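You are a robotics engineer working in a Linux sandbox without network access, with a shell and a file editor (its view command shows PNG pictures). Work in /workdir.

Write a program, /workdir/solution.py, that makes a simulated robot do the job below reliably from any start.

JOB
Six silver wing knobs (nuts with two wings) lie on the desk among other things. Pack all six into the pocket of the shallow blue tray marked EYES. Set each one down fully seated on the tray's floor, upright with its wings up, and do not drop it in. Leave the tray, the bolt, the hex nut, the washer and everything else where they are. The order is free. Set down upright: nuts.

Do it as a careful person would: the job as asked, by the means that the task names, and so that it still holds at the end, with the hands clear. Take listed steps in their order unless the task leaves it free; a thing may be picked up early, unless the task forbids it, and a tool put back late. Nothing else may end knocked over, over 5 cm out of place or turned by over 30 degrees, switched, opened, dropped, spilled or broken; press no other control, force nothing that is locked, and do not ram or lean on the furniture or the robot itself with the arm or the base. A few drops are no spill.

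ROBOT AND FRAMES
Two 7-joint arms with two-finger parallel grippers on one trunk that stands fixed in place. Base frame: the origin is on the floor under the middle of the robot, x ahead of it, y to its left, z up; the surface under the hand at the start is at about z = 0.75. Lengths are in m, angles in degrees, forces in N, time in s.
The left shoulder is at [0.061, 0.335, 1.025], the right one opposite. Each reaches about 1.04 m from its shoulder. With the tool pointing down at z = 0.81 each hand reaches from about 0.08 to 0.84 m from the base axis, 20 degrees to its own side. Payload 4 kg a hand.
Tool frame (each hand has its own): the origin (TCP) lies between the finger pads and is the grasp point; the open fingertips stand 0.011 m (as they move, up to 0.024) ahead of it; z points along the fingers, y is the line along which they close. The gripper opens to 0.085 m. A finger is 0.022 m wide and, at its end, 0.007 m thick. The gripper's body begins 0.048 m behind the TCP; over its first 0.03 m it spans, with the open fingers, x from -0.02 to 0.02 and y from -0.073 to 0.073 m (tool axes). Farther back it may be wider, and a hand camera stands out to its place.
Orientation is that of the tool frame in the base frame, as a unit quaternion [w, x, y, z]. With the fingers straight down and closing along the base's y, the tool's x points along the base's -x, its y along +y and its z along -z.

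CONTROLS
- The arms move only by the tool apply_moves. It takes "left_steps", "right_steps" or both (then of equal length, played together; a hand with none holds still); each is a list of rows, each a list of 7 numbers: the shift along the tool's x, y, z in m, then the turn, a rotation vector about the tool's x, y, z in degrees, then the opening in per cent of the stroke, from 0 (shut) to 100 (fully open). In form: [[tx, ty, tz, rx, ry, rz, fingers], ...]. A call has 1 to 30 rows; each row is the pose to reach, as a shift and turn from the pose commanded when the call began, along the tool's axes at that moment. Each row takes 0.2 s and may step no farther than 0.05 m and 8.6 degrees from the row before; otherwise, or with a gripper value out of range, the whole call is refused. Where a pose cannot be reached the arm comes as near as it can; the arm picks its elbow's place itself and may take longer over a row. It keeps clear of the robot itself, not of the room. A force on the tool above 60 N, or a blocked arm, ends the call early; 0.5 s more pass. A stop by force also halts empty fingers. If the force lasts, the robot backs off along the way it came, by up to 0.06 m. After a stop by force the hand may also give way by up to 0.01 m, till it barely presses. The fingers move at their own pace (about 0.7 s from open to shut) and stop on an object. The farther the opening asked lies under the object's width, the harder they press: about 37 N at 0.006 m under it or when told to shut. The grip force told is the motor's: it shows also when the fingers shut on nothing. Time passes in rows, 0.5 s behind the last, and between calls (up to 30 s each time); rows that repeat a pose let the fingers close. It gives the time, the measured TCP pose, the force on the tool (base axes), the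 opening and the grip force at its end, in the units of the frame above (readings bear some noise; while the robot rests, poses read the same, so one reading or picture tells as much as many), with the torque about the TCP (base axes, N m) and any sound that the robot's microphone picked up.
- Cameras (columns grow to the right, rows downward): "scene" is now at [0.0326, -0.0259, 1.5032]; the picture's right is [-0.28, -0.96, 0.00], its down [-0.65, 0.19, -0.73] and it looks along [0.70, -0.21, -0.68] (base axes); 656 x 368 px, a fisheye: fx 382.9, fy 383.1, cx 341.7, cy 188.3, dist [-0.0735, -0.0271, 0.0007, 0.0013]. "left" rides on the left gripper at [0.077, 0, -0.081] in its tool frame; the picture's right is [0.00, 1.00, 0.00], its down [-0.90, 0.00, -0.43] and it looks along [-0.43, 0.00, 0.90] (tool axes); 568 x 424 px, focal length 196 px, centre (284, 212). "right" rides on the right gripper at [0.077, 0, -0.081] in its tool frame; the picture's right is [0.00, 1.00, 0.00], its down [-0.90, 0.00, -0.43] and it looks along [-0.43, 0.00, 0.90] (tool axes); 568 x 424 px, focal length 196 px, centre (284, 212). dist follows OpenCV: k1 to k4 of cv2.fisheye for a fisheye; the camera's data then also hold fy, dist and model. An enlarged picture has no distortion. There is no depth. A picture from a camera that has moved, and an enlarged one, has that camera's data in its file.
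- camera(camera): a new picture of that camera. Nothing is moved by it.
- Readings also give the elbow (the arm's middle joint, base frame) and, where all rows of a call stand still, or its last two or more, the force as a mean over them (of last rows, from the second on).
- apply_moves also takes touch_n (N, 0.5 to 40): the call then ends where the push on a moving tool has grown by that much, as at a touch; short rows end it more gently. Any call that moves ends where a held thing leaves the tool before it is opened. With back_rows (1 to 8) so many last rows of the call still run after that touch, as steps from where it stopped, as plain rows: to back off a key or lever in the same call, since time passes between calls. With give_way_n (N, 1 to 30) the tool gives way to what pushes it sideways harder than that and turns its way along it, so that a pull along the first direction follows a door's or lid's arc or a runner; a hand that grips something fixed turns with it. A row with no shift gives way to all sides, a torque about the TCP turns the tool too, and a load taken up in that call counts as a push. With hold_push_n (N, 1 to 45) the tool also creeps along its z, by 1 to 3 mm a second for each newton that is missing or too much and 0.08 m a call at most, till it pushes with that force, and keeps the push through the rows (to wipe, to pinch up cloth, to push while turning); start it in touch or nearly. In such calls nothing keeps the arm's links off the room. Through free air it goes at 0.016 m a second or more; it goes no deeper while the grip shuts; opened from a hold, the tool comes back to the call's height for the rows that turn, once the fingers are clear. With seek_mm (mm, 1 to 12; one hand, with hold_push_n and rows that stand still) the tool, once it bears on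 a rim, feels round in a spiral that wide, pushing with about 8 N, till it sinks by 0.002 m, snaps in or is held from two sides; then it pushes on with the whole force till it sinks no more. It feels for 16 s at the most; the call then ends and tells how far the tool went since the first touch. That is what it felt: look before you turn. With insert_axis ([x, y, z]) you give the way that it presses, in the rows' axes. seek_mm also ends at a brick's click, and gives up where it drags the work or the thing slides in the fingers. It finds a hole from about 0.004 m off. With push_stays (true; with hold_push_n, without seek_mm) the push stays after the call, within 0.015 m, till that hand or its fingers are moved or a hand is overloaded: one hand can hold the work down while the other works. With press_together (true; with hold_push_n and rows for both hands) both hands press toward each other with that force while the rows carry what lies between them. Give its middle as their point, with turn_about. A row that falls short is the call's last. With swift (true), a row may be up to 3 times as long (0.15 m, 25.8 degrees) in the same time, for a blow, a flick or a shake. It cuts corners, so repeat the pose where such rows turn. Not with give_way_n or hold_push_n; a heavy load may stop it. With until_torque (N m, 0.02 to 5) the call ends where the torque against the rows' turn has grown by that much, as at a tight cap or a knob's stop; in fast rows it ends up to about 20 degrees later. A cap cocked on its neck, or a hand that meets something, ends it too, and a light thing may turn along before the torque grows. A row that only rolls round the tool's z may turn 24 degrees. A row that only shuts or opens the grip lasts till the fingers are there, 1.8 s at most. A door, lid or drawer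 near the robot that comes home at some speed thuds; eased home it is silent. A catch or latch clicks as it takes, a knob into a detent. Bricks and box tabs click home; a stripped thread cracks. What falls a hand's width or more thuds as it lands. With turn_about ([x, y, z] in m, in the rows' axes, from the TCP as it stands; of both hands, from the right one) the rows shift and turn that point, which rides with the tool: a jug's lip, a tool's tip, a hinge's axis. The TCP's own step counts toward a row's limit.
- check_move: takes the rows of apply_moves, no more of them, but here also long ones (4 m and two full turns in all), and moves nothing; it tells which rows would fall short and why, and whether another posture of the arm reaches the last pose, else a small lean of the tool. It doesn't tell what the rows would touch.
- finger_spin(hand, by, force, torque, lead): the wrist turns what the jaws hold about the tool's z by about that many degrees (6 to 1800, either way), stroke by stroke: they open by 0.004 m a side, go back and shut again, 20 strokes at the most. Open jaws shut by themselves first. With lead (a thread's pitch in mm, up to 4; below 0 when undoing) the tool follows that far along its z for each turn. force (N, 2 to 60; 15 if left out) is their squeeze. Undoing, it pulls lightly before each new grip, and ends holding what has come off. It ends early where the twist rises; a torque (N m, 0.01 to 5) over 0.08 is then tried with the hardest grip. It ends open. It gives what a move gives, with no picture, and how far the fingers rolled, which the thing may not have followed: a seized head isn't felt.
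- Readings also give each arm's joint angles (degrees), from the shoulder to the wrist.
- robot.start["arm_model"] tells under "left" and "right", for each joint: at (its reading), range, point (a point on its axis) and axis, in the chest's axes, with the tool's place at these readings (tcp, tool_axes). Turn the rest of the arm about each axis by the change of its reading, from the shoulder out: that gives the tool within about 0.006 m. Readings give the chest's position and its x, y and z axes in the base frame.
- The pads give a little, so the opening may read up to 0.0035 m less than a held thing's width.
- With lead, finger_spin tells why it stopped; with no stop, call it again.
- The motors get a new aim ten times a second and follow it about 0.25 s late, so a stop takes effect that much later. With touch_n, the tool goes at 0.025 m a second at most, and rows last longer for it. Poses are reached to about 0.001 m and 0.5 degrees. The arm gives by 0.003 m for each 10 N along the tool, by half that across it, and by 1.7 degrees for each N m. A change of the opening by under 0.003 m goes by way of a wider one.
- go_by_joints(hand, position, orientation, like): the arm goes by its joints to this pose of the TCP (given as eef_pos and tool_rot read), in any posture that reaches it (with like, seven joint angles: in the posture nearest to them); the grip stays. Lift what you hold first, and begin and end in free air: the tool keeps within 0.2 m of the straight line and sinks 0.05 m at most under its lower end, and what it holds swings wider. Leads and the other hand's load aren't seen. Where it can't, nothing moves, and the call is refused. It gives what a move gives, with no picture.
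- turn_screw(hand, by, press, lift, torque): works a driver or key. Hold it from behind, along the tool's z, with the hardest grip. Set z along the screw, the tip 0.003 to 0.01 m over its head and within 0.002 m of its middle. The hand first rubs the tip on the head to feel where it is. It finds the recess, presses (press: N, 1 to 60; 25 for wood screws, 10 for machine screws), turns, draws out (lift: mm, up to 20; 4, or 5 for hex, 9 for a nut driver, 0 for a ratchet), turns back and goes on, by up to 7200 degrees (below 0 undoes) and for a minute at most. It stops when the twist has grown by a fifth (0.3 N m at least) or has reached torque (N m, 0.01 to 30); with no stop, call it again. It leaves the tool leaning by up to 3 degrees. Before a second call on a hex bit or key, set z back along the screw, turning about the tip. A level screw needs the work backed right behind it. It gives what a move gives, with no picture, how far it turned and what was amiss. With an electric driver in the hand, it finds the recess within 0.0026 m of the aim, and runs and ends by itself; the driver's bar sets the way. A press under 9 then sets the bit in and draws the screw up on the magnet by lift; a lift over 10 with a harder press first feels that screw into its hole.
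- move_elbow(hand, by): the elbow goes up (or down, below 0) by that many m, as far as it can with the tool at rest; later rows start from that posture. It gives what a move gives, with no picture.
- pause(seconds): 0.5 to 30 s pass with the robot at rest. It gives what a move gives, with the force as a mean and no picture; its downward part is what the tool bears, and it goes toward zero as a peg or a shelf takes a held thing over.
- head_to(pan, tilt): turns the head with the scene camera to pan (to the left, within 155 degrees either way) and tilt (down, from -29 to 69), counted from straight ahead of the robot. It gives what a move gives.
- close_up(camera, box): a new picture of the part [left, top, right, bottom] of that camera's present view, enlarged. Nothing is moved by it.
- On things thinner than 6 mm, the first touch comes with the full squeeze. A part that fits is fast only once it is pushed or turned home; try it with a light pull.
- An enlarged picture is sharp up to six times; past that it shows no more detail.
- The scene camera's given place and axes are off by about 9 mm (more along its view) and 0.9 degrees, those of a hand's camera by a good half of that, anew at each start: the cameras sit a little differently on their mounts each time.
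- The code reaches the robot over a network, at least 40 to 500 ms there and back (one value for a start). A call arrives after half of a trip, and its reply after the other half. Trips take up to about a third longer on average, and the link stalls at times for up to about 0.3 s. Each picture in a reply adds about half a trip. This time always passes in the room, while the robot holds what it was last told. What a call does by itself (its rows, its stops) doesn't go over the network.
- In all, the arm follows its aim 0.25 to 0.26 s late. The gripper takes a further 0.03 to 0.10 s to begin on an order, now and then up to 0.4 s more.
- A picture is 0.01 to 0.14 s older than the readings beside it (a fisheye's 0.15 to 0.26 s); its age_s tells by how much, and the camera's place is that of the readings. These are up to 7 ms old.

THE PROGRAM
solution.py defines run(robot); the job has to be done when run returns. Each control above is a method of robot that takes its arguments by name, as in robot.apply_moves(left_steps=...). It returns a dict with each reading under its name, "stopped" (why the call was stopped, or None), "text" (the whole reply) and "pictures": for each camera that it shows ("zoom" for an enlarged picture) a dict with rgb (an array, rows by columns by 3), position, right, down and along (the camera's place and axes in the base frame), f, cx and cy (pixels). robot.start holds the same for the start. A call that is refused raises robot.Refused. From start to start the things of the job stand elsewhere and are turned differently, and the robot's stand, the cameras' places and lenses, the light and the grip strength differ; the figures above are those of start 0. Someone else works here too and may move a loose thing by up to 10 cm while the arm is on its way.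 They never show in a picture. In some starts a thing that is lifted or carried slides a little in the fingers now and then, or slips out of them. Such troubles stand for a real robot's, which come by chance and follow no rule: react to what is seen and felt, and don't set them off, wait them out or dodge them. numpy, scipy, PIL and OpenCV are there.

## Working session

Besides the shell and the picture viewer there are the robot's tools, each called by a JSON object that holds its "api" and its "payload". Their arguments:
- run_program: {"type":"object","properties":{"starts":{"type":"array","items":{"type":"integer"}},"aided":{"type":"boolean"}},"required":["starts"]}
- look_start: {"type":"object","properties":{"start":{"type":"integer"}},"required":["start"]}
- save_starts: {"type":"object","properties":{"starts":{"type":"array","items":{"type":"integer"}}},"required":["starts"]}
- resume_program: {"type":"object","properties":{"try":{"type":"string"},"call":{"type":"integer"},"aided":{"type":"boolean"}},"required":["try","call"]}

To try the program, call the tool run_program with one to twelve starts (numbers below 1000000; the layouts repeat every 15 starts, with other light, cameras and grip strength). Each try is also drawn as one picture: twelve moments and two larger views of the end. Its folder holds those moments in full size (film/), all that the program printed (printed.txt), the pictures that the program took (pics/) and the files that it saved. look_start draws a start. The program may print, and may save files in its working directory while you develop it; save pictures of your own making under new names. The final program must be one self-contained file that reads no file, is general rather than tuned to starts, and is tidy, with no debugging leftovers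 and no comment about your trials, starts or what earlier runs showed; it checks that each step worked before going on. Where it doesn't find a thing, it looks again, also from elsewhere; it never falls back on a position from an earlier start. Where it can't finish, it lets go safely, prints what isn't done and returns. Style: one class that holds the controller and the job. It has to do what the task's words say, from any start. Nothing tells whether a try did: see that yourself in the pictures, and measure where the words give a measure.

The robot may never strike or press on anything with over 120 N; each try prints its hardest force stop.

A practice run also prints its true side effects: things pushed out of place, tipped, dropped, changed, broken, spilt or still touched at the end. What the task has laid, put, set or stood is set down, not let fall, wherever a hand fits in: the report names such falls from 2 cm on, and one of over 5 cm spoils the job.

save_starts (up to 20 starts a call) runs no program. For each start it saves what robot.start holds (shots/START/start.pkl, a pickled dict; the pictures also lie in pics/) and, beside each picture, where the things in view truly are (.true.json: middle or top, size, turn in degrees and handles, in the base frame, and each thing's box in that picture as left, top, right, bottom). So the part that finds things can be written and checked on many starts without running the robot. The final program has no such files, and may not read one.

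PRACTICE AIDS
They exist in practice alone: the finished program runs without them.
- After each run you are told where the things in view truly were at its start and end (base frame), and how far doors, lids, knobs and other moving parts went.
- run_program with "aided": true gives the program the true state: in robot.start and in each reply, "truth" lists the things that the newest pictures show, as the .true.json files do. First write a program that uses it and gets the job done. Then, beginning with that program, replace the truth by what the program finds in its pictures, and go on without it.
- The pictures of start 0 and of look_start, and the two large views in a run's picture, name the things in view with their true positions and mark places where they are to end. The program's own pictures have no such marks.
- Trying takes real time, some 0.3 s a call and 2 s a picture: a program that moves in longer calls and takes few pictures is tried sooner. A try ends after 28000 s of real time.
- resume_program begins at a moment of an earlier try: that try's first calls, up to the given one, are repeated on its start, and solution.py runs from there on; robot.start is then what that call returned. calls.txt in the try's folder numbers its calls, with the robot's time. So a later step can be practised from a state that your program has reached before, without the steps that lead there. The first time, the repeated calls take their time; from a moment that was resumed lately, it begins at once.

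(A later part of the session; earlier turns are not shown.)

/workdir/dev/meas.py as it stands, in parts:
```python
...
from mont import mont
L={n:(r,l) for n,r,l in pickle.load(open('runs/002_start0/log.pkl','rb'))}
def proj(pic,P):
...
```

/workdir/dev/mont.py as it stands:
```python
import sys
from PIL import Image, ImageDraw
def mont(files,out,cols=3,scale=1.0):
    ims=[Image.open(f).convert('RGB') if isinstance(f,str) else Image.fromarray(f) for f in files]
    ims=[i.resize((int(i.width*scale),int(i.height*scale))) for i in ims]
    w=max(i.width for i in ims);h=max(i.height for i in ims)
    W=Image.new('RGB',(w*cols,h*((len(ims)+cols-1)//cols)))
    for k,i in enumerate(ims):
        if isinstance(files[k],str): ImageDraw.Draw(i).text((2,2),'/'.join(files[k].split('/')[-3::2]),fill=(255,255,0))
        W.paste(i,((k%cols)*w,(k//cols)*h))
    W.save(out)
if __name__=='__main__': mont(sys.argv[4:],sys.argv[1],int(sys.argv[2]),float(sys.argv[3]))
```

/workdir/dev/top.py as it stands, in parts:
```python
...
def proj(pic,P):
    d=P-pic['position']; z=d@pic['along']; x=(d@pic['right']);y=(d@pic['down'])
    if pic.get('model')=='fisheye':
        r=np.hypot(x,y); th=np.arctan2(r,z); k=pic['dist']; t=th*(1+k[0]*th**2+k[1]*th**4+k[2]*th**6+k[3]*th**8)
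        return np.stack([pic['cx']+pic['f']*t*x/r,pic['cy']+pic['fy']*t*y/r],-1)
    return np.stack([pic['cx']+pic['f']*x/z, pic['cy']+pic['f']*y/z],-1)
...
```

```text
right_elbow: [-0.037, -0.5759, 1.3505]
left joints allow a turn about the tool's z of: [70.0, -360.0]
chest position: [0.0001, -0.0001, 1.0248]
chest axes: [[1.0, 0.0001, 0.0], [-0.0001, 1.0, 0.0], [0.0, 0.0, 1.0]]
head pan, tilt: [-3.1, 34.1]
Traceback (most recent call last):
  File "solution.py", line 38, in run
    w=[t for t in T if t['name']=='washer'][0]['centre']; ox,oy=w[0]-0.56,w[1]+0.26
      ~~~~~~~~~~~~~~~~~~~~~~~~~~~~~~~~~~~~~^^^
IndexError: list index out of range

start 10: the program crashed; ended at 9 s after 4 calls; force stops 0; side effects: none; picture: runs/004_start10/film.png
truly, at the start (base frame, m): wing nut middle [0.81, 0.161, 0.76], turned 149.0 degrees; eye tray middle [0.777, 0.012, 0.766], turned 115.0 degrees; wing nut middle [0.626, 0.19, 0.76], turned -31.0 degrees; wing nut middle [0.679, 0.232, 0.76], turned 113.0 degrees; wing nut middle [0.651, -0.04, 0.76], turned 72.0 degrees; wing nut middle [0.642, -0.111, 0.76], turned 108.0 degrees; wing nut middle [0.681, -0.307, 0.76], turned 12.0 degrees; washer middle [0.71, -0.21, 0.751], turned -90.0 degrees; bolt middle [0.68, 0.15, 0.759], turned -90.0 degrees; nut middle [0.64, 0.025, 0.754], turned -90.0 degrees; pen pot middle [0.85, -0.2, 0.799], turned -90.0 degrees; vision computer middle [0.902, -0.36, 0.934], turned -90.0 degrees
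truly, at the end (base frame, m): wing nut middle [0.81, 0.161, 0.76], turned 149.0 degrees; eye tray middle [0.777, 0.012, 0.766], turned 115.0 degrees; wing nut middle [0.626, 0.19, 0.76], turned -31.0 degrees; wing nut middle [0.679, 0.232, 0.76], turned 113.0 degrees; wing nut middle [0.651, -0.04, 0.76], turned 72.0 degrees; wing nut middle [0.642, -0.111, 0.76], turned 108.0 degrees; wing nut middle [0.681, -0.307, 0.76], turned 12.0 degrees; capture button middle [0.525, 0.68, 0.784], slid to -0.0 (shut 0.0, open 0.002)
truly, parts that move: capture button slides from 0 (shut) to 2 (open) mm: -0 at the start, -0 to -0 on the way, -0 at the end
right -> [ 0.25 -0.45  1.02] [0.2506, -0.4501, 1.02] None 3.1 []
left -> [0.25 0.42 1.02] [0.2494, 0.4192, 1.0176] None 7.3 []
time_s: 7.3
left_eef_pos: [0.2494, 0.4192, 1.0176]
left_tool_rot: [0.0, 0.0, 1.0, -0.001]
left_contact_force: [0.3, -0.8, 0.1]
left_moment: [0.06, 0.02, -0.03]
left_grip_width: 0.0852
left_grip_force: 0.0
left_joint angles: [46.2, -24.3, 48.2, 123.3, 18.5, 74.2, 174.2]
left_elbow: [-0.0527, 0.4577, 1.4105]
right_eef_pos: [0.251, -0.4496, 1.0199]
right_tool_rot: [0.0, 0.0, 1.0, 0.0]
right_contact_force: [0.4, 0.5, -0.6]
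right_moment: [-0.02, 0.0, 0.01]
right_grip_width: 0.0854
right_grip_force: 0.1
right_joint angles: [-110.8, 37.1, -119.8, 118.7, 31.8, 83.1, 160.9]
right_elbow: [-0.044, -0.561, 1.3646]
left joints allow a turn about the tool's z of: [60.0, -360.0]
chest position: [-0.0, 0.0001, 1.0249]
chest axes: [[1.0, 0.0001, 0.0], [-0.0001, 1.0, 0.0], [0.0, 0.0, 1.0]]
head pan, tilt: [7.2, 48.8]
Traceback (most recent call last):
  File "solution.py", line 38, in run
    w=[t for t in T if t['name']=='washer'][0]['centre']; ox,oy=w[0]-0.56,w[1]+0.26
      ~~~~~~~~~~~~~~~~~~~~~~~~~~~~~~~~~~~~~^^^
IndexError: list index out of range

start 11: the program ran to its end; ended at 57 s after 50 calls; force stops 0; side effects: none; picture: runs/004_start11/film.png
truly, at the start (base frame, m): wing nut middle [0.442, 0.038, 0.76], turned 4.0 degrees; eye tray middle [0.596, -0.114, 0.766], turned 165.0 degrees; wing nut middle [0.602, 0.164, 0.76], turned -47.0 degrees; wing nut middle [0.653, 0.012, 0.76], turned 61.0 degrees; wing nut middle [0.435, -0.086, 0.76], turned 109.0 degrees; wing nut middle [0.508, -0.405, 0.76], turned 83.0 degrees; wing nut middle [0.595, -0.274, 0.76], turned 55.0 degrees; vision computer power button middle [0.563, -0.498, 0.977], slid to -0.0 (shut 0.0, open 0.002); bolt middle [0.53, 0.05, 0.759], turned -90.0 degrees; washer middle [0.56, -0.31, 0.751], turned -90.0 degrees; brass screw eye middle [0.75, 0.16, 0.804], turned -90.0 degrees; brass screw eye middle [0.75, 0.1, 0.804], turned -90.0 degrees; brass screw eye middle [0.75, 0.04, 0.804], turned -90.0 degrees; test block middle [0.75, 0.1, 0.772], turned -90.0 degrees; pen pot middle [0.7, -0.3, 0.799], turned -90.0 degrees; nut middle [0.49, -0.075, 0.754], turned -90.0 degrees
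truly, at the end (base frame, m): wing nut middle [0.442, 0.038, 0.76], turned 4.0 degrees; eye tray middle [0.596, -0.114, 0.766], turned 165.0 degrees; wing nut middle [0.602, 0.164, 0.76], turned -47.0 degrees; wing nut middle [0.653, 0.012, 0.76], turned 61.0 degrees; wing nut middle [0.435, -0.086, 0.76], turned 109.0 degrees; wing nut middle [0.595, -0.274, 0.76], turned 55.0 degrees; capture button middle [0.375, 0.58, 0.784], slid to -0.0 (shut 0.0, open 0.002); washer middle [0.56, -0.31, 0.751], turned -90.0 degrees
truly, parts that move: vision computer power button slides from 0 (shut) to 2 (open) mm: -0 at the start, -0 to -0 on the way, -0 at the end; capture button slides from 0 (shut) to 2 (open) mm: -0 at the start, -0 to -0 on the way, -0 at the end
 1.0209] None 6.8 []
time_s: 6.8
left_eef_pos: [0.2496, 0.4203, 1.0209]
left_tool_rot: [0.003, 0.0, 1.0, -0.002]
left_contact_force: [0.4, -0.2, -0.2]
left_moment: [0.03, -0.05, 0.04]
left_grip_width: 0.0852
left_grip_force: 0.1
left_joint angles: [-108.6, 36.5, -123.5, 120.4, 29.9, 82.5, 155.1]
left_elbow: [-0.0333, 0.5574, 1.3645]
right_eef_pos: [0.2497, -0.45, 1.019]
right_tool_rot: [0.0, 0.001, 1.0, 0.001]
right_contact_force: [1.0, -0.6, 0.4]
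right_moment: [0.0, 0.0, -0.02]
right_grip_width: 0.0852
right_grip_force: 0.0
right_joint angles: [-99.6, 47.9, -124.6, 119.0, 37.6, 92.4, 145.6]
right_elbow: [-0.0061, -0.6333, 1.3097]
left joints allow a turn about the tool's z of: [70.0, -360.0]
chest position: [0.0001, -0.0002, 1.0248]
chest axes: [[1.0, 0.0, 0.0], [0.0, 1.0, 0.0001], [0.0, -0.0001, 1.0]]
head pan, tilt: [-3.8, 68.8]
left -> [0.45 0.03 1.  ] [0.4527, 0.0291, 0.9995] None 12.2 []
left -> [0.54 0.03 0.99] [0.5421, 0.0292, 0.991] None 14.1 []
left -> [0.53 0.03 0.86] [0.5316, 0.0317, 0.8608] None 15.7 []
left -> [0.632 0.164 0.88 ] [0.6317, 0.1653, 0.8801] None 17.3 []
left -> [0.465  0.0573 0.88  ] [0.4665, 0.0547, 0.8802] None 19.9 []
left -> [0.6582 0.0415 0.88  ] [0.6625, 0.0421, 0.8769] None 21.9 []
left -> [ 0.596 -0.114  0.88 ] [0.5957, -0.1168, 0.8797] None 23.9 []
left -> [ 0.42  -0.114  0.95 ] [0.4191, -0.112, 0.9505] None 26.1 []
left -> [0.25 0.44 1.02] [0.2492, 0.4406, 1.0216] None 31.1 []
right -> [ 0.45 -0.24  1.  ] [0.4509, -0.2387, 0.9983] None 33.3 []
right -> [ 0.54 -0.24  0.99] [0.5425, -0.2384, 0.9898] None 34.5 []
right -> [ 0.53 -0.24  0.86] [0.5293, -0.2366, 0.8587] None 36.1 []
right -> [ 0.43  -0.405  0.92 ] [0.4312, -0.406, 0.9194] None 38.7 []
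right -> [ 0.4545 -0.405   0.88  ] [0.4544, -0.4052, 0.8796] None 40.4 []
right -> [ 0.43  -0.405  0.92 ] [0.4301, -0.4062, 0.9205] None 41.6 []
right -> [ 0.43  -0.255  0.92 ] [0.4324, -0.2546, 0.9209] None 43.1 []
right -> [ 0.618 -0.255  0.9  ] [0.6219, -0.2529, 0.8994] None 44.8 []
right -> [ 0.43  -0.255  0.92 ] [0.4305, -0.2509, 0.9186] None 46.7 []
right -> [ 0.43   -0.1155  0.92  ] [0.4281, -0.1138, 0.919] None 48.3 []
right -> [ 0.4402 -0.1155  0.88  ] [0.4402, -0.1155, 0.8791] None 49.3 []
right -> [ 0.43   -0.1155  0.92  ] [0.4303, -0.1155, 0.9196] None 50.4 []
right -> [ 0.596 -0.114  0.88 ] [0.5946, -0.1158, 0.8801] None 52.0 []
right -> [ 0.42  -0.114  0.95 ] [0.4208, -0.1113, 0.9499] None 54.1 []
right -> [ 0.25 -0.44  1.02] [0.2509, -0.4408, 1.021] None 56.7 []

start 12: the program crashed; ended at 9 s after 4 calls; force stops 0; side effects: none; picture: runs/004_start12/film.png
truly, at the start (base frame, m): wing nut middle [0.51, 0.278, 0.76], turned 54.0 degrees; eye tray middle [0.691, 0.084, 0.766], turned 100.0 degrees; wing nut middle [0.71, 0.243, 0.76], turned 3.0 degrees; wing nut middle [0.472, 0.104, 0.76], turned 123.0 degrees; wing nut middle [0.521, -0.217, 0.76], turned -48.0 degrees; wing nut middle [0.511, -0.027, 0.76], turned 147.0 degrees; wing nut middle [0.562, -0.326, 0.76], turned 140.0 degrees; bolt middle [0.58, 0.15, 0.759], turned -90.0 degrees; washer middle [0.61, -0.21, 0.751], turned -90.0 degrees; nut middle [0.54, 0.025, 0.754], turned -90.0 degrees; pen pot middle [0.75, -0.2, 0.799], turned -90.0 degrees; brass screw eye middle [0.8, 0.2, 0.804], turned -90.0 degrees; vision computer middle [0.802, -0.36, 0.934], turned -90.0 degrees; brass screw eye middle [0.8, 0.14, 0.804], turned -90.0 degrees; brass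 screw eye middle [0.8, 0.26, 0.804], turned -90.0 degrees; test block middle [0.8, 0.2, 0.772], turned -90.0 degrees
truly, at the end (base frame, m): wing nut middle [0.51, 0.278, 0.76], turned 54.0 degrees; eye tray middle [0.691, 0.084, 0.766], turned 100.0 degrees; wing nut middle [0.71, 0.243, 0.76], turned 3.0 degrees; wing nut middle [0.472, 0.104, 0.76], turned 123.0 degrees; wing nut middle [0.521, -0.217, 0.76], turned -48.0 degrees; wing nut middle [0.511, -0.027, 0.76], turned 147.0 degrees; wing nut middle [0.562, -0.326, 0.76], turned 140.0 degrees
truly, parts that move: capture button slides from 0 (shut) to 2 (open) mm: -0 at the start, -0 to -0 on the way, -0 at the end
right -> [ 0.25 -0.45  1.02] [0.2489, -0.4493, 1.0217] None 3.3 []
left -> [0.25 0.42 1.02] [0.2482, 0.4215, 1.0217] None 7.1 []
time_s: 7.1
left_eef_pos: [0.2482, 0.4215, 1.0217]
left_tool_rot: [0.002, -0.001, 1.0, -0.001]
left_contact_force: [0.2, -0.6, 0.0]
left_moment: [-0.03, 0.0, 0.0]
left_grip_width: 0.0852
left_grip_force: 0.0
left_joint angles: [-108.2, 37.0, -123.7, 120.3, 30.3, 83.2, 154.4]
left_elbow: [-0.0309, 0.5623, 1.3637]
right_eef_pos: [0.2493, -0.4487, 1.0216]
right_tool_rot: [0.0, 0.0, 1.0, 0.0]
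right_contact_force: [-0.4, -0.5, 0.4]
right_moment: [0.01, 0.01, 0.01]
right_grip_width: 0.0853
right_grip_force: 0.0
right_joint angles: [-111.5, 36.8, -120.3, 118.7, 31.4, 83.2, 161.2]
right_elbow: [-0.0452, -0.5563, 1.3661]
left joints allow a turn about the tool's z of: [70.0, -360.0]
chest position: [-0.0, 0.0001, 1.0248]
chest axes: [[1.0, 0.0001, 0.0], [-0.0001, 1.0, 0.0], [0.0, 0.0, 1.0]]
head pan, tilt: [9.5, 37.4]
Traceback (most recent call last):
  File "solution.py", line 38, in run
    w=[t for t in T if t['name']=='washer'][0]['centre']; ox,oy=w[0]-0.56,w[1]+0.26
      ~~~~~~~~~~~~~~~~~~~~~~~~~~~~~~~~~~~~~^^^
IndexError: list index out of range

start 13: the program crashed; ended at 7 s after 4 calls; force stops 0; side effects: none; picture: runs/004_start13/film.png
truly, at the start (base frame, m): wing nut middle [0.604, 0.234, 0.76], turned 70.0 degrees; eye tray middle [0.695, 0.015, 0.766], turned 89.0 degrees; wing nut middle [0.522, 0.175, 0.76], turned -117.0 degrees; wing nut middle [0.482, 0.013, 0.76], turned -118.0 degrees; wing nut middle [0.45, -0.256, 0.76], turned -149.0 degrees; wing nut middle [0.55, -0.341, 0.76], turned 103.0 degrees; wing nut middle [0.583, -0.098, 0.76], turned -103.0 degrees; bolt middle [0.58, 0.15, 0.759], turned -90.0 degrees; washer middle [0.61, -0.21, 0.751], turned -90.0 degrees; nut middle [0.54, 0.025, 0.754], turned -90.0 degrees; vision computer middle [0.802, -0.36, 0.934], turned -90.0 degrees; pen pot middle [0.75, -0.2, 0.799], turned -90.0 degrees; brass screw eye middle [0.8, 0.2, 0.804], turned -90.0 degrees; brass screw eye middle [0.8, 0.26, 0.804], turned -90.0 degrees; brass screw eye middle [0.8, 0.14, 0.804], turned -90.0 degrees; test block middle [0.8, 0.2, 0.772], turned -90.0 degrees
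truly, at the end (base frame, m): wing nut middle [0.604, 0.234, 0.76], turned 70.0 degrees; eye tray middle [0.695, 0.015, 0.766], turned 89.0 degrees; wing nut middle [0.522, 0.175, 0.76], turned -117.0 degrees; wing nut middle [0.482, 0.013, 0.76], turned -118.0 degrees; wing nut middle [0.45, -0.256, 0.76], turned -149.0 degrees; wing nut middle [0.55, -0.341, 0.76], turned 103.0 degrees; wing nut middle [0.583, -0.098, 0.76], turned -103.0 degrees
truly, parts that move: capture button slides from 0 (shut) to 2 (open) mm: -0 at the start, -0 to -0 on the way, -0 at the end
right -> [ 0.25 -0.45  1.02] [0.2496, -0.45, 1.0208] None 2.5 []
left -> [0.25 0.42 1.02] [0.2511, 0.4222, 1.0206] None 5.4 []
time_s: 5.4
left_eef_pos: [0.2511, 0.4222, 1.0206]
left_tool_rot: [0.003, 0.0, 1.0, -0.002]
left_contact_force: [-0.3, -0.2, -0.6]
left_moment: [0.01, -0.02, -0.04]
left_grip_width: 0.0852
left_grip_force: 0.1
left_joint angles: [-107.9, 37.0, -123.2, 120.2, 30.5, 82.8, 154.6]
left_elbow: [-0.0294, 0.5629, 1.3668]
right_eef_pos: [0.2501, -0.45, 1.0204]
right_tool_rot: [0.001, 0.001, 1.0, 0.001]
right_contact_force: [-0.1, -0.4, -0.7]
right_moment: [0.0, -0.02, 0.0]
right_grip_width: 0.0852
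right_grip_force: 0.0
right_joint angles: [-107.1, 40.8, -121.4, 118.7, 34.0, 86.2, 155.7]
right_elbow: [-0.0309, -0.5864, 1.3461]
left joints allow a turn about the tool's z of: [70.0, -360.0]
chest position: [0.0, -0.0, 1.0248]
chest axes: [[1.0, 0.0, 0.0], [0.0, 1.0, 0.0], [0.0, 0.0, 1.0]]
head pan, tilt: [-23.6, 54.9]
Traceback (most recent call last):
  File "solution.py", line 38, in run
    w=[t for t in T if t['name']=='washer'][0]['centre']; ox,oy=w[0]-0.56,w[1]+0.26
      ~~~~~~~~~~~~~~~~~~~~~~~~~~~~~~~~~~~~~^^^
IndexError: list index out of range

start 17: the program crashed; ended at 8 s after 4 calls; force stops 0; side effects: none; picture: runs/004_start17/film.png
truly, at the start (base frame, m): wing nut middle [0.646, 0.203, 0.76], turned 125.0 degrees; eye tray middle [0.667, -0.051, 0.766], turned -26.0 degrees; wing nut middle [0.534, 0.063, 0.76], turned 117.0 degrees; wing nut middle [0.562, -0.191, 0.76], turned 29.0 degrees; wing nut middle [0.457, 0.141, 0.76], turned -77.0 degrees; wing nut middle [0.462, -0.1, 0.76], turned 84.0 degrees; wing nut middle [0.493, -0.383, 0.76], turned -13.0 degrees; bolt middle [0.58, 0.1, 0.759], turned -90.0 degrees; vision computer power button middle [0.613, -0.448, 0.977], slid to -0.0 (shut 0.0, open 0.002); nut middle [0.54, -0.025, 0.754], turned -90.0 degrees; washer middle [0.61, -0.26, 0.751], turned -90.0 degrees; brass screw eye middle [0.8, 0.15, 0.804], turned -90.0 degrees; brass screw eye middle [0.8, 0.09, 0.804], turned -90.0 degrees; brass screw eye middle [0.8, 0.21, 0.804], turned -90.0 degrees; test block middle [0.8, 0.15, 0.772], turned -90.0 degrees; pen pot middle [0.75, -0.25, 0.799], turned -90.0 degrees
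truly, at the end (base frame, m): wing nut middle [0.646, 0.203, 0.76], turned 125.0 degrees; eye tray middle [0.667, -0.051, 0.766], turned -26.0 degrees; wing nut middle [0.534, 0.063, 0.76], turned 117.0 degrees; wing nut middle [0.562, -0.191, 0.76], turned 29.0 degrees; wing nut middle [0.457, 0.141, 0.76], turned -77.0 degrees; wing nut middle [0.462, -0.1, 0.76], turned 84.0 degrees; wing nut middle [0.493, -0.383, 0.76], turned -13.0 degrees
truly, parts that move: vision computer power button slides from 0 (shut) to 2 (open) mm: -0 at the start, -0 to -0 on the way, -0 at the end; capture button slides from 0 (shut) to 2 (open) mm: -0 at the start, -0 to -0 on the way, -0 at the end
right -> [ 0.25 -0.45  1.02] [0.2498, -0.4497, 1.0192] None 2.6 []
left -> [0.25 0.42 1.02] [0.25, 0.4202, 1.0208] None 6.8 []
time_s: 6.8
left_eef_pos: [0.25, 0.4202, 1.0208]
left_tool_rot: [0.003, 0.0, 1.0, -0.002]
left_contact_force: [0.9, 0.2, -1.6]
left_moment: [0.01, 0.0, -0.01]
left_grip_width: 0.0852
left_grip_force: 0.1
left_joint angles: [-108.7, 36.3, -123.4, 120.4, 29.9, 82.3, 155.2]
left_elbow: [-0.0328, 0.5556, 1.3662]
right_eef_pos: [0.2505, -0.4494, 1.0195]
right_tool_rot: [0.0, 0.001, 1.0, 0.001]
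right_contact_force: [0.1, -0.2, 0.1]
right_moment: [0.01, -0.01, -0.01]
right_grip_width: 0.0853
right_grip_force: 0.0
right_joint angles: [-107.5, 40.3, -121.0, 118.9, 33.7, 85.6, 156.2]
right_elbow: [-0.0352, -0.58, 1.3492]
left joints allow a turn about the tool's z of: [70.0, -360.0]
chest position: [0.0001, -0.0001, 1.0248]
chest axes: [[1.0, 0.0, 0.0], [0.0, 1.0, 0.0], [0.0, 0.0, 1.0]]
head pan, tilt: [-1.9, 68.0]
Traceback (most recent call last):
  File "solution.py", line 38, in run
    w=[t for t in T if t['name']=='washer'][0]['centre']; ox,oy=w[0]-0.56,w[1]+0.26
      ~~~~~~~~~~~~~~~~~~~~~~~~~~~~~~~~~~~~~^^^
IndexError: list index out of range

start 19: the program crashed; ended at 11 s after 4 calls; force stops 0; side effects: none; picture: runs/004_start19/film.png
truly, at the start (base frame, m): wing nut middle [0.466, 0.191, 0.76], turned 86.0 degrees; eye tray middle [0.626, 0.041, 0.766], turned -171.0 degrees; wing nut middle [0.524, 0.231, 0.76], turned -16.0 degrees; wing nut middle [0.437, 0.131, 0.76], turned -154.0 degrees; wing nut middle [0.515, -0.138, 0.76], turned -98.0 degrees; wing nut middle [0.436, -0.234, 0.76], turned -43.0 degrees; wing nut middle [0.461, -0.1, 0.76], turned 59.0 degrees; vision computer power button middle [0.563, -0.398, 0.977], slid to -0.0 (shut 0.0, open 0.002); washer middle [0.56, -0.21, 0.751], turned -90.0 degrees; pen pot middle [0.7, -0.2, 0.799], turned -90.0 degrees; vision computer middle [0.752, -0.36, 0.934], turned -90.0 degrees; bolt middle [0.53, 0.15, 0.759], turned -90.0 degrees; nut middle [0.49, 0.025, 0.754], turned -90.0 degrees; brass screw eye middle [0.75, 0.26, 0.804], turned -90.0 degrees; brass screw eye middle [0.75, 0.2, 0.804], turned -90.0 degrees; brass screw eye middle [0.75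, 0.14, 0.804], turned -90.0 degrees
truly, at the end (base frame, m): wing nut middle [0.466, 0.191, 0.76], turned 86.0 degrees; eye tray middle [0.626, 0.041, 0.766], turned -171.0 degrees; wing nut middle [0.524, 0.231, 0.76], turned -16.0 degrees; wing nut middle [0.437, 0.131, 0.76], turned -154.0 degrees; wing nut middle [0.515, -0.138, 0.76], turned -98.0 degrees; wing nut middle [0.436, -0.234, 0.76], turned -43.0 degrees; wing nut middle [0.461, -0.1, 0.76], turned 59.0 degrees; capture button middle [0.375, 0.68, 0.784], slid to -0.0 (shut 0.0, open 0.002)
truly, parts that move: vision computer power button slides from 0 (shut) to 2 (open) mm: -0 at the start, -0 to -0 on the way, -0 at the end; capture button slides from 0 (shut) to 2 (open) mm: -0 at the start, -0 to -0 on the way, -0 at the end
right -> [ 0.25 -0.45  1.02] [0.2492, -0.4499, 1.0211] None 4.2 []
left -> [0.25 0.42 1.02] [0.2504, 0.421, 1.0209] None 8.2 []
time_s: 8.2
left_eef_pos: [0.2504, 0.421, 1.0209]
left_tool_rot: [0.003, 0.0, 1.0, -0.002]
left_contact_force: [0.6, 0.1, 0.2]
left_moment: [0.0, -0.03, -0.01]
left_grip_width: 0.0853
left_grip_force: 0.0
left_joint angles: [-108.7, 36.4, -123.3, 120.3, 30.0, 82.4, 155.3]
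left_elbow: [-0.0331, 0.5563, 1.3643]
right_eef_pos: [0.2499, -0.4496, 1.0212]
right_tool_rot: [0.0, 0.0, 1.0, 0.0]
right_contact_force: [-0.1, -0.5, 0.6]
right_moment: [-0.02, -0.01, 0.01]
right_grip_width: 0.0852
right_grip_force: 0.0
right_joint angles: [-111.9, 36.4, -119.9, 118.6, 31.2, 82.8, 162.0]
right_elbow: [-0.0437, -0.5524, 1.3662]
left joints allow a turn about the tool's z of: [70.0, -360.0]
chest position: [-0.0001, -0.0001, 1.0247]
chest axes: [[1.0, 0.0, 0.0001], [0.0, 1.0, 0.0], [-0.0001, 0.0, 1.0]]
head pan, tilt: [-3.7, 62.1]
Traceback (most recent call last):
  File "solution.py", line 38, in run
    w=[t for t in T if t['name']=='washer'][0]['centre']; ox,oy=w[0]-0.56,w[1]+0.26
      ~~~~~~~~~~~~~~~~~~~~~~~~~~~~~~~~~~~~~^^^
IndexError: list index out of range

start 21: the program ran to its end; ended at 65 s after 50 calls; force stops 0; side effects: none; picture: runs/004_start21/film.png
truly, at the start (base frame, m): wing nut middle [0.571, 0.198, 0.76], turned 143.0 degrees; eye tray middle [0.59, -0.08, 0.766], turned -90.0 degrees; wing nut middle [0.438, -0.017, 0.76], turned -117.0 degrees; wing nut middle [0.483, -0.036, 0.76], turned -141.0 degrees; wing nut middle [0.414, -0.074, 0.76], turned 57.0 degrees; wing nut middle [0.547, -0.208, 0.76], turned 81.0 degrees; wing nut middle [0.427, -0.404, 0.76], turned -174.0 degrees; washer middle [0.56, -0.31, 0.751], turned -90.0 degrees; pen pot middle [0.7, -0.3, 0.799], turned -90.0 degrees; vision computer middle [0.752, -0.46, 0.934], turned -90.0 degrees; bolt middle [0.53, 0.05, 0.759], turned -90.0 degrees; eraser middle [0.73, -0.17, 0.756], turned -90.0 degrees; nut middle [0.49, -0.075, 0.754], turned -90.0 degrees; brass screw eye middle [0.75, 0.1, 0.804], turned -90.0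 degrees; brass screw eye middle [0.75, 0.04, 0.804], turned -90.0 degrees; brass screw eye middle [0.75, 0.16, 0.804], turned -90.0 degrees
truly, at the end (base frame, m): wing nut middle [0.571, 0.198, 0.76], turned 143.0 degrees; eye tray middle [0.59, -0.08, 0.766], turned -90.0 degrees; wing nut middle [0.438, -0.017, 0.76], turned -117.0 degrees; wing nut middle [0.483, -0.036, 0.76], turned -141.0 degrees; wing nut middle [0.414, -0.074, 0.76], turned 57.0 degrees; wing nut middle [0.547, -0.208, 0.76], turned 81.0 degrees; capture button middle [0.375, 0.58, 0.784], slid to -0.0 (shut 0.0, open 0.002)
truly, parts that move: capture button slides from 0 (shut) to 2 (open) mm: -0 at the start, -0 to -0 on the way, -0 at the end; vision computer power button slides from 0 (shut) to 2 (open) mm: -0 at the start, -0 to -0 on the way, -0 at the end
.4206, 1.0186] None 6.5 []
time_s: 6.5
left_eef_pos: [0.2503, 0.4206, 1.0186]
left_tool_rot: [0.001, 0.001, 1.0, -0.003]
left_contact_force: [1.2, -0.3, 0.2]
left_moment: [-0.01, -0.03, -0.02]
left_grip_width: 0.0851
left_grip_force: 0.0
left_joint angles: [47.5, -25.0, 49.1, 123.0, 19.0, 74.8, 173.7]
left_elbow: [-0.0527, 0.4648, 1.4082]
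right_eef_pos: [0.2509, -0.4496, 1.0197]
right_tool_rot: [0.0, 0.0, 1.0, 0.001]
right_contact_force: [-0.2, 0.2, -0.4]
right_moment: [-0.02, 0.04, -0.01]
right_grip_width: 0.0852
right_grip_force: 0.1
right_joint angles: [-106.7, 40.8, -121.2, 118.7, 34.1, 86.1, 155.5]
right_elbow: [-0.0304, -0.5833, 1.3471]
left joints allow a turn about the tool's z of: [60.0, -360.0]
chest position: [0.0003, -0.0, 1.0248]
chest axes: [[1.0, 0.0, 0.0], [0.0, 1.0, 0.0], [0.0, 0.0, 1.0]]
head pan, tilt: [-16.1, 34.6]
left -> [0.45 0.03 1.  ] [0.4491, 0.0284, 0.9995] None 12.2 []
left -> [0.54 0.03 0.99] [0.5395, 0.0296, 0.9896] None 13.6 []
left -> [0.53 0.03 0.86] [0.5308, 0.0294, 0.8584] None 15.9 []
left -> [0.601 0.198 0.88 ] [0.5994, 0.1981, 0.8826] None 18.1 []
left -> [0.461  0.0023 0.88  ] [0.459, 0.0042, 0.8795] None 21.1 []
left -> [ 0.4882 -0.0065  0.88  ] [0.4882, -0.0064, 0.8803] None 23.7 []
left -> [ 0.59 -0.08  0.88] [0.591, -0.0766, 0.8789] None 26.1 []
left -> [ 0.42 -0.08  0.95] [0.4209, -0.0805, 0.9509] None 28.8 []
left -> [0.25 0.44 1.02] [0.2487, 0.4403, 1.0196] None 33.3 []
right -> [ 0.45 -0.24  1.  ] [0.4491, -0.2384, 0.9999] None 35.9 []
right -> [ 0.54 -0.24  0.99] [0.5411, -0.2394, 0.99] None 37.3 []
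right -> [ 0.53 -0.24  0.86] [0.5287, -0.2396, 0.8594] None 40.0 []
right -> [ 0.43  -0.404  0.92 ] [0.4293, -0.4036, 0.9231] None 42.5 []
right -> [ 0.4545 -0.404   0.88  ] [0.4545, -0.402, 0.88] None 43.7 []
right -> [ 0.43  -0.404  0.92 ] [0.429, -0.4032, 0.9189] None 45.7 []
right -> [ 0.43   -0.2273  0.92  ] [0.4294, -0.2273, 0.9215] None 47.5 []
right -> [ 0.57   -0.2273  0.88  ] [0.5703, -0.2283, 0.8793] None 49.1 []
right -> [ 0.43   -0.2273  0.92  ] [0.4292, -0.2282, 0.9188] None 51.6 []
right -> [ 0.43   -0.1035  0.92  ] [0.4309, -0.1025, 0.919] None 53.4 []
right -> [ 0.4192 -0.1035  0.88  ] [0.4202, -0.1041, 0.8796] None 54.7 []
right -> [ 0.43   -0.1035  0.92  ] [0.4302, -0.1037, 0.9204] None 56.8 []
right -> [ 0.59 -0.08  0.88] [0.5897, -0.0785, 0.8781] None 58.8 []
right -> [ 0.42 -0.08  0.95] [0.4198, -0.0798, 0.9513] None 61.5 []
right -> [ 0.25 -0.44  1.02] [0.2515, -0.4388, 1.0216] None 65.3 []

start 22: the program crashed; ended at 8 s after 4 calls; force stops 0; side effects: none; picture: runs/004_start22/film.png
truly, at the start (base frame, m): wing nut middle [0.519, 0.221, 0.76], turned -165.0 degrees; eye tray middle [0.602, 0.045, 0.766], turned 2.0 degrees; wing nut middle [0.616, 0.158, 0.76], turned -64.0 degrees; wing nut middle [0.455, -0.091, 0.76], turned -92.0 degrees; wing nut middle [0.483, 0.064, 0.76], turned 33.0 degrees; wing nut middle [0.404, -0.162, 0.76], turned 88.0 degrees; wing nut middle [0.604, -0.129, 0.76], turned 2.0 degrees; bolt middle [0.53, 0.15, 0.759], turned -90.0 degrees; washer middle [0.56, -0.21, 0.751], turned -90.0 degrees; pen pot middle [0.7, -0.2, 0.799], turned -90.0 degrees; vision computer middle [0.752, -0.36, 0.934], turned -90.0 degrees; nut middle [0.49, 0.025, 0.754], turned -90.0 degrees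; brass screw eye middle [0.75, 0.26, 0.804], turned -90.0 degrees; brass screw eye middle [0.75, 0.2, 0.804], turned -90.0 degrees; brass screw eye middle [0.75, 0.14, 0.804], turned -90.0 degrees; test block middle [0.75, 0.2, 0.772], turned -90.0 degrees
truly, at the end (base frame, m): wing nut middle [0.519, 0.221, 0.76], turned -165.0 degrees; eye tray middle [0.602, 0.045, 0.766], turned 2.0 degrees; wing nut middle [0.616, 0.158, 0.76], turned -64.0 degrees; wing nut middle [0.455, -0.091, 0.76], turned -92.0 degrees; wing nut middle [0.483, 0.064, 0.76], turned 33.0 degrees; wing nut middle [0.404, -0.162, 0.76], turned 88.0 degrees; wing nut middle [0.604, -0.129, 0.76], turned 2.0 degrees
truly, parts that move: capture button slides from 0 (shut) to 2 (open) mm: -0 at the start, -0 to -0 on the way, -0 at the end
right -> [ 0.25 -0.45  1.02] [0.249, -0.4516, 1.0195] None 3.9 []
left -> [0.25 0.42 1.02] [0.2496, 0.4202, 1.0192] None 6.4 []
time_s: 6.4
left_eef_pos: [0.2496, 0.4202, 1.0192]
left_tool_rot: [0.003, 0.0, 1.0, -0.001]
left_contact_force: [0.5, 0.6, -0.4]
left_moment: [-0.03, 0.0, -0.02]
left_grip_width: 0.0852
left_grip_force: 0.0
left_joint angles: [-109.6, 35.6, -123.1, 120.6, 29.5, 81.5, 156.4]
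left_elbow: [-0.033, 0.5513, 1.3707]
right_eef_pos: [0.2491, -0.4509, 1.0195]
right_tool_rot: [0.0, 0.0, 1.0, 0.0]
right_contact_force: [-0.3, 0.3, -0.4]
right_moment: [-0.04, -0.03, 0.0]
right_grip_width: 0.0851
right_grip_force: 0.1
right_joint angles: [-108.5, 39.7, -120.8, 118.8, 33.4, 85.2, 157.6]
right_elbow: [-0.0353, -0.5774, 1.3512]
left joints allow a turn about the tool's z of: [70.0, -360.0]
chest position: [0.0, 0.0001, 1.0248]
chest axes: [[1.0, 0.0001, 0.0], [-0.0001, 1.0, 0.0], [0.0, 0.0, 1.0]]
head pan, tilt: [13.2, 66.3]
Traceback (most recent call last):
  File "solution.py", line 38, in run
    w=[t for t in T if t['name']=='washer'][0]['centre']; ox,oy=w[0]-0.56,w[1]+0.26
      ~~~~~~~~~~~~~~~~~~~~~~~~~~~~~~~~~~~~~^^^
IndexError: list index out of range

start 29: the program crashed; ended at 8 s after 4 calls; force stops 0; side effects: none; picture: runs/004_start29/film.png
truly, at the start (base frame, m): wing nut middle [0.597, -0.12, 0.76], turned -113.0 degrees; eye tray middle [0.69, -0.089, 0.766], turned -101.0 degrees; wing nut middle [0.699, 0.077, 0.76], turned -6.0 degrees; wing nut middle [0.498, -0.036, 0.76], turned 131.0 degrees; wing nut middle [0.45, -0.352, 0.76], turned 133.0 degrees; wing nut middle [0.536, -0.161, 0.76], turned 142.0 degrees; wing nut middle [0.487, -0.218, 0.76], turned -145.0 degrees; bolt middle [0.58, 0.05, 0.759], turned -90.0 degrees; nut middle [0.54, -0.075, 0.754], turned -90.0 degrees; brass screw eye middle [0.8, 0.1, 0.804], turned -90.0 degrees; brass screw eye middle [0.8, 0.04, 0.804], turned -90.0 degrees; brass screw eye middle [0.8, 0.16, 0.804], turned -90.0 degrees; washer middle [0.61, -0.31, 0.751], turned -90.0 degrees; test block middle [0.8, 0.1, 0.772], turned -90.0 degrees; vision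 computer middle [0.802, -0.46, 0.934], turned -90.0 degrees; pen pot middle [0.75, -0.3, 0.799], turned -90.0 degrees
truly, at the end (base frame, m): wing nut middle [0.597, -0.12, 0.76], turned -113.0 degrees; eye tray middle [0.69, -0.089, 0.766], turned -101.0 degrees; wing nut middle [0.699, 0.077, 0.76], turned -6.0 degrees; wing nut middle [0.498, -0.036, 0.76], turned 131.0 degrees; wing nut middle [0.45, -0.352, 0.76], turned 133.0 degrees; wing nut middle [0.536, -0.161, 0.76], turned 142.0 degrees; wing nut middle [0.487, -0.218, 0.76], turned -145.0 degrees; capture button middle [0.425, 0.58, 0.784], slid to -0.0 (shut 0.0, open 0.002)
truly, parts that move: capture button slides from 0 (shut) to 2 (open) mm: -0 at the start, -0 to -0 on the way, -0 at the end
right -> [ 0.25 -0.45  1.02] [0.2502, -0.4492, 1.0197] None 2.3 []
left -> [0.25 0.42 1.02] [0.2488, 0.4196, 1.02] None 6.9 []
time_s: 6.9
left_eef_pos: [0.2488, 0.4196, 1.02]
left_tool_rot: [0.001, 0.0, 1.0, -0.001]
left_contact_force: [-0.3, 0.5, 0.4]
left_moment: [0.01, 0.01, 0.01]
left_grip_width: 0.0852
left_grip_force: 0.0
left_joint angles: [-95.4, 47.0, -127.2, 120.6, 35.7, 91.7, 138.8]
left_elbow: [0.0169, 0.6336, 1.3152]
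right_eef_pos: [0.2505, -0.4493, 1.0198]
right_tool_rot: [0.001, 0.0, 1.0, 0.0]
right_contact_force: [0.4, -0.4, 0.3]
right_moment: [0.01, 0.01, 0.04]
right_grip_width: 0.085
right_grip_force: 0.1
right_joint angles: [85.4, 18.1, 138.6, 121.3, -12.5, 72.8, -121.6]
right_elbow: [0.0873, -0.1966, 1.4254]
left joints allow a turn about the tool's z of: [70.0, -360.0]
chest position: [-0.0001, -0.0001, 1.0248]
chest axes: [[1.0, 0.0001, 0.0], [-0.0001, 1.0, 0.0], [0.0, 0.0, 1.0]]
head pan, tilt: [-21.0, 50.5]
Traceback (most recent call last):
  File "solution.py", line 38, in run
    w=[t for t in T if t['name']=='washer'][0]['centre']; ox,oy=w[0]-0.56,w[1]+0.26
      ~~~~~~~~~~~~~~~~~~~~~~~~~~~~~~~~~~~~~^^^
IndexError: list index out of range
```

```bash
cd /workdir
python3 -c "
import pickle
for s in range(20):
    st=pickle.load(open(f'shots/{s}/start.pkl','rb'))
    print(s,st['left_joint angles'],st['right_joint angles'])
import sys; sys.path.insert(0,'dev')
from mont import mont
ims=[]
for s in (1,11,21):
    L=pickle.load(open(f'runs/004_start{s}/log.pkl','rb'))
    d={}
    for n,r,l in L: d.setdefault(n,list(r['pictures'].values())[0]['rgb'])
    ims+=[d['survey_right'],d['survey_z_right'],d['look_right'],d['fing_right']]
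mont(ims,'dev/m.png',4,0.85)
"
```

```text
0 [11.6, 36.9, -27.2, 74.6, 16.7, 72.4, 140.9] [-42.0, 22.3, -70.8, 112.8, 24.1, 61.7, 140.7]
1 [1.0, 30.2, -28.7, 84.5, 15.0, 69.1, 148.2] [121.8, -39.4, 80.4, 96.2, 38.8, 91.2, 136.8]
2 [6.3, 32.1, -29.1, 74.6, 15.4, 77.1, 144.9] [-20.2, 28.4, -51.0, 87.7, 22.5, 74.8, 146.6]
3 [-14.9, 28.4, -42.7, 91.0, 20.2, 68.6, 148.2] [-38.5, 37.2, -81.4, 89.0, 36.9, 85.5, 135.9]
4 [-27.5, 35.3, -52.3, 81.6, 28.0, 76.6, 154.0] [-6.5, 31.4, -42.5, 80.2, 21.2, 76.5, 143.3]
5 [-7.7, 25.7, 40.4, 77.5, -16.5, 82.7, -132.6] [31.6, 29.5, 63.2, 86.6, -26.5, 80.1, -146.9]
6 [5.9, 30.5, -28.0, 73.7, 14.0, 79.2, 146.8] [-30.0, 47.5, -68.5, 80.0, 43.9, 81.5, 142.1]
7 [-30.6, 39.5, -71.1, 83.9, 37.4, 82.9, 139.2] [-4.2, 30.3, -39.3, 78.2, 19.1, 78.1, 144.9]
8 [-26.2, 27.7, -58.7, 84.6, 23.8, 80.9, 146.8] [-23.1, 32.4, -62.2, 83.3, 28.7, 81.3, 140.4]
9 [-17.0, 24.8, -40.2, 92.3, 16.8, 69.1, 153.3] [-35.7, 38.7, -79.6, 89.9, 38.3, 83.6, 133.9]
10 [-2.2, 18.0, -36.8, 87.7, 10.9, 78.0, 144.4] [-20.7, 28.0, -51.7, 86.8, 22.3, 76.0, 146.9]
11 [4.6, 29.5, -27.6, 76.0, 13.5, 77.7, 148.0] [-47.5, 39.2, -89.3, 93.7, 39.2, 86.6, 135.6]
12 [-6.0, 28.0, -34.6, 86.0, 16.4, 71.1, 149.3] [-21.0, 28.5, -50.9, 89.7, 22.8, 72.7, 146.7]
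13 [-22.6, 30.7, -58.5, 84.7, 26.3, 79.3, 142.9] [-25.5, 32.4, -63.5, 85.5, 29.2, 80.0, 140.5]
14 [23.5, 28.7, -20.1, 79.3, 9.9, 73.7, 135.9] [-40.3, 43.2, -74.7, 88.9, 42.0, 80.4, 142.4]
15 [-14.7, 24.0, 30.1, 76.1, -11.9, 83.0, -135.9] [-39.2, 36.1, -81.4, 87.9, 35.7, 86.6, 137.4]
16 [22.3, 24.5, -17.1, 79.4, 7.2, 77.2, 140.5] [-45.4, 36.4, -86.5, 90.1, 36.3, 87.8, 138.2]
17 [2.6, 33.9, -35.1, 77.2, 19.4, 74.9, 141.9] [-27.4, 34.7, -70.9, 82.0, 32.7, 85.9, 137.6]
18 [-2.3, 28.6, -34.9, 77.7, 16.2, 78.6, 147.6] [-17.9, 29.4, -48.5, 89.4, 22.8, 71.5, 145.8]
19 [-17.0, 24.3, -44.9, 82.1, 17.1, 80.6, 151.8] [-17.3, 29.2, -48.7, 87.4, 22.4, 73.7, 145.8]
```

View /workdir/dev/m.png

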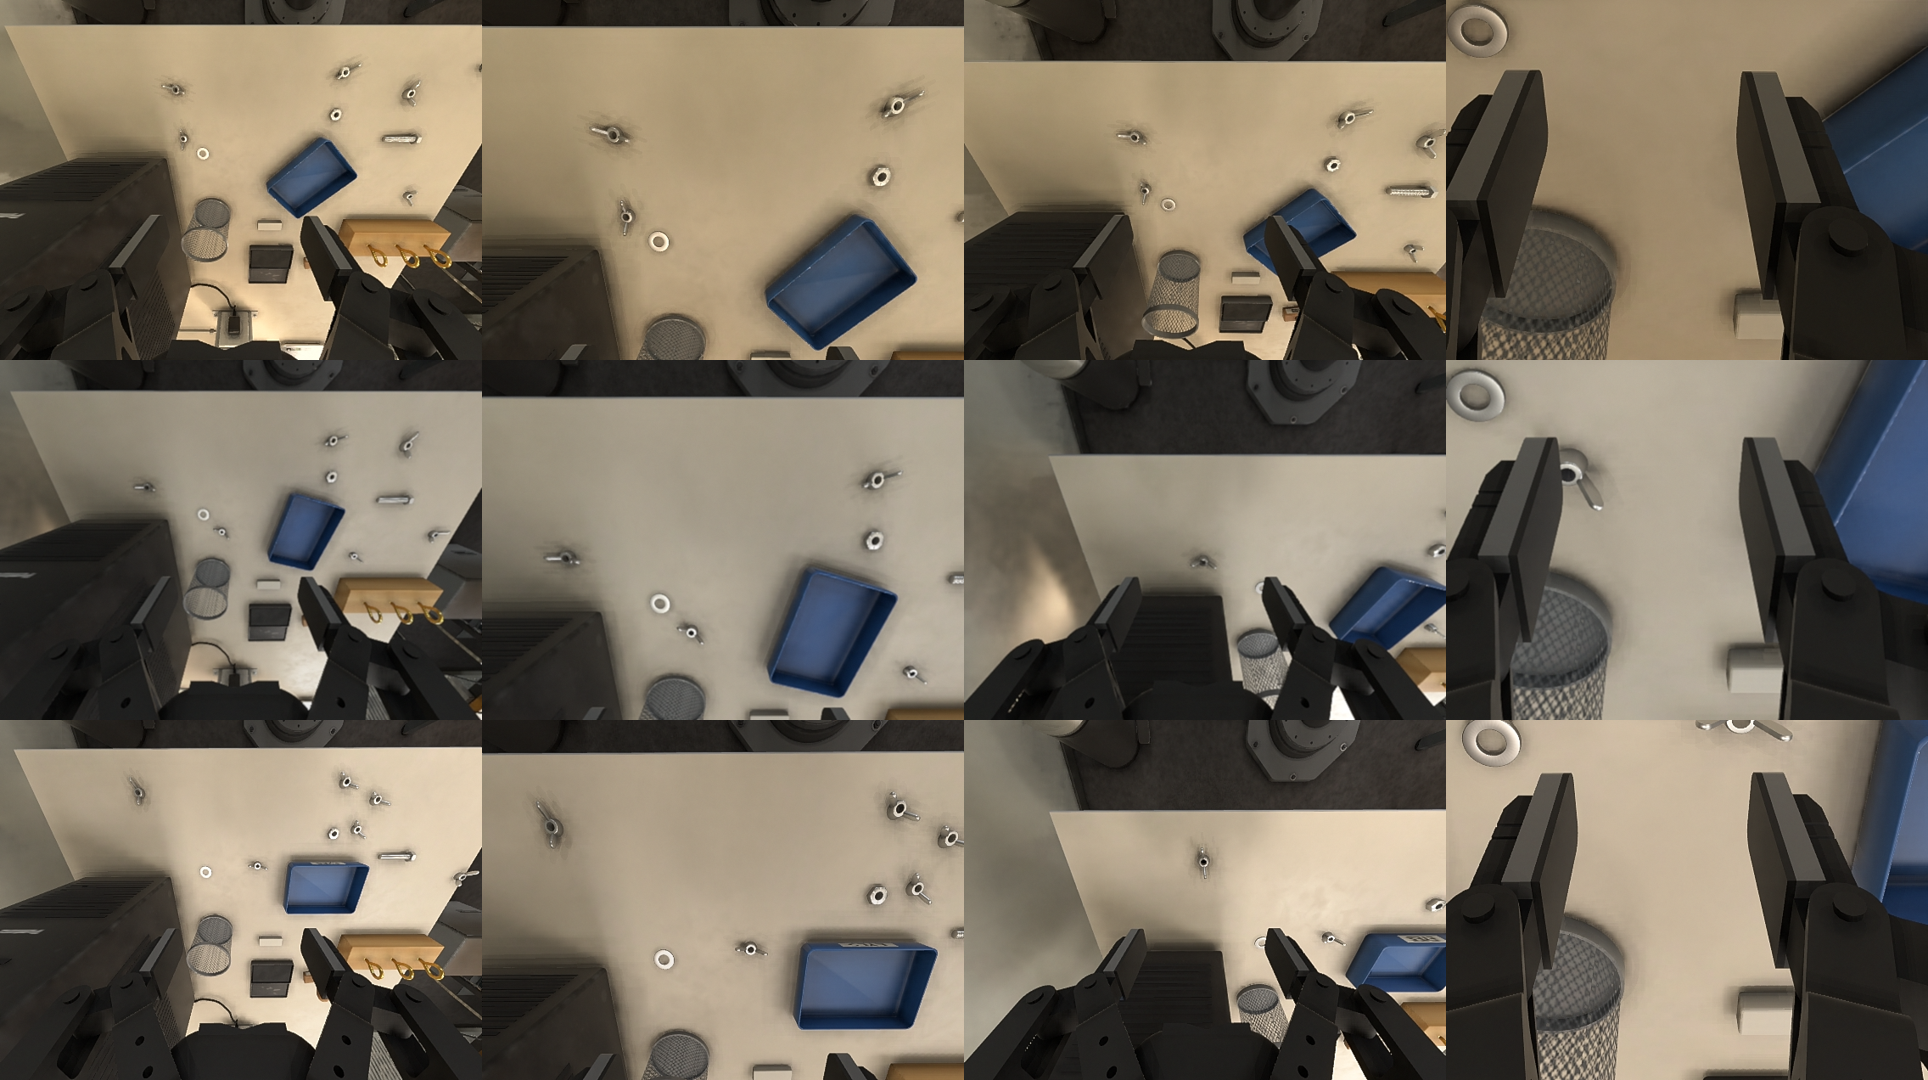

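```bash
cd /workdir; cat > dev/meas2.py <<'E'
import pickle,numpy as np,cv2,sys
sys.path.insert(0,'dev')
from top import proj
from mont import mont
from scipy.spatial.transform import Rotation as Rot
L=pickle.load(open('runs/003_start0/log.pkl','rb'))
side=[r['pictures']['zoom'] for n,r,l in L if n=='side']
inh=[(r['pictures']['zoom'],l) for n,r,l in L if n=='inhand']
def ortho(pic,p,a,b,rng=0.025,res=0.00008,step=0.005):
    t=np.arange(-rng,rng,res); A,Z=np.meshgrid(t,-t); P=p+A[...,None]*a+Z[...,None]*b
    uv=proj(pic,P).astype(np.float32)
    im=cv2.remap(pic['rgb'],uv[...,0],uv[...,1],cv2.INTER_CUBIC).copy()
    for v in np.arange(-0.03,0.03,step):
        c=int(round((v+rng)/res)); rr=int(round((rng-v)/res))
        if 0<=c<im.shape[1]: im[:,c]=im[:,c]*0.7+np.array([70,0,0]); cv2.putText(im,'%d'%round(v*1000),(c+2,10),0,0.35,(255,255,0))
        if 0<=rr<im.shape[0]: im[rr]=im[rr]*0.7+np.array([70,0,0]); cv2.putText(im,'%d'%round(v*1000),(2,rr-2),0,0.35,(255,255,0))
    return im
ims=[]
R=(Rot.from_euler('z',-69,degrees=True)*Rot.from_euler('x',114,degrees=True)).as_matrix()
print(R)
ims.append(ortho(side[0],np.array([0.396,-0.029,0.755]),R[:,0],R[:,2]))
L2={n:(r,l) for n,r,l in pickle.load(open('runs/002_start0/log.pkl','rb'))}
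R=Rot.from_euler('z',-81,degrees=True).as_matrix()
ims.append(ortho(L2['az'][0]['pictures']['zoom'],np.array([0.405,-0.022,0.76]),R[:,0],R[:,1]))
ims.append(ortho(L2['bz'][0]['pictures']['zoom'],np.array([0.405,-0.022,0.76]),R[:,0],R[:,1]))
mont(ims,'dev/m.png',3)
E
python3 dev/meas2.py
```

```text
[[ 0.35836795 -0.37972137 -0.85286816]
 [-0.93358043 -0.14576138 -0.32738541]
 [ 0.          0.91354546 -0.40673664]]
```

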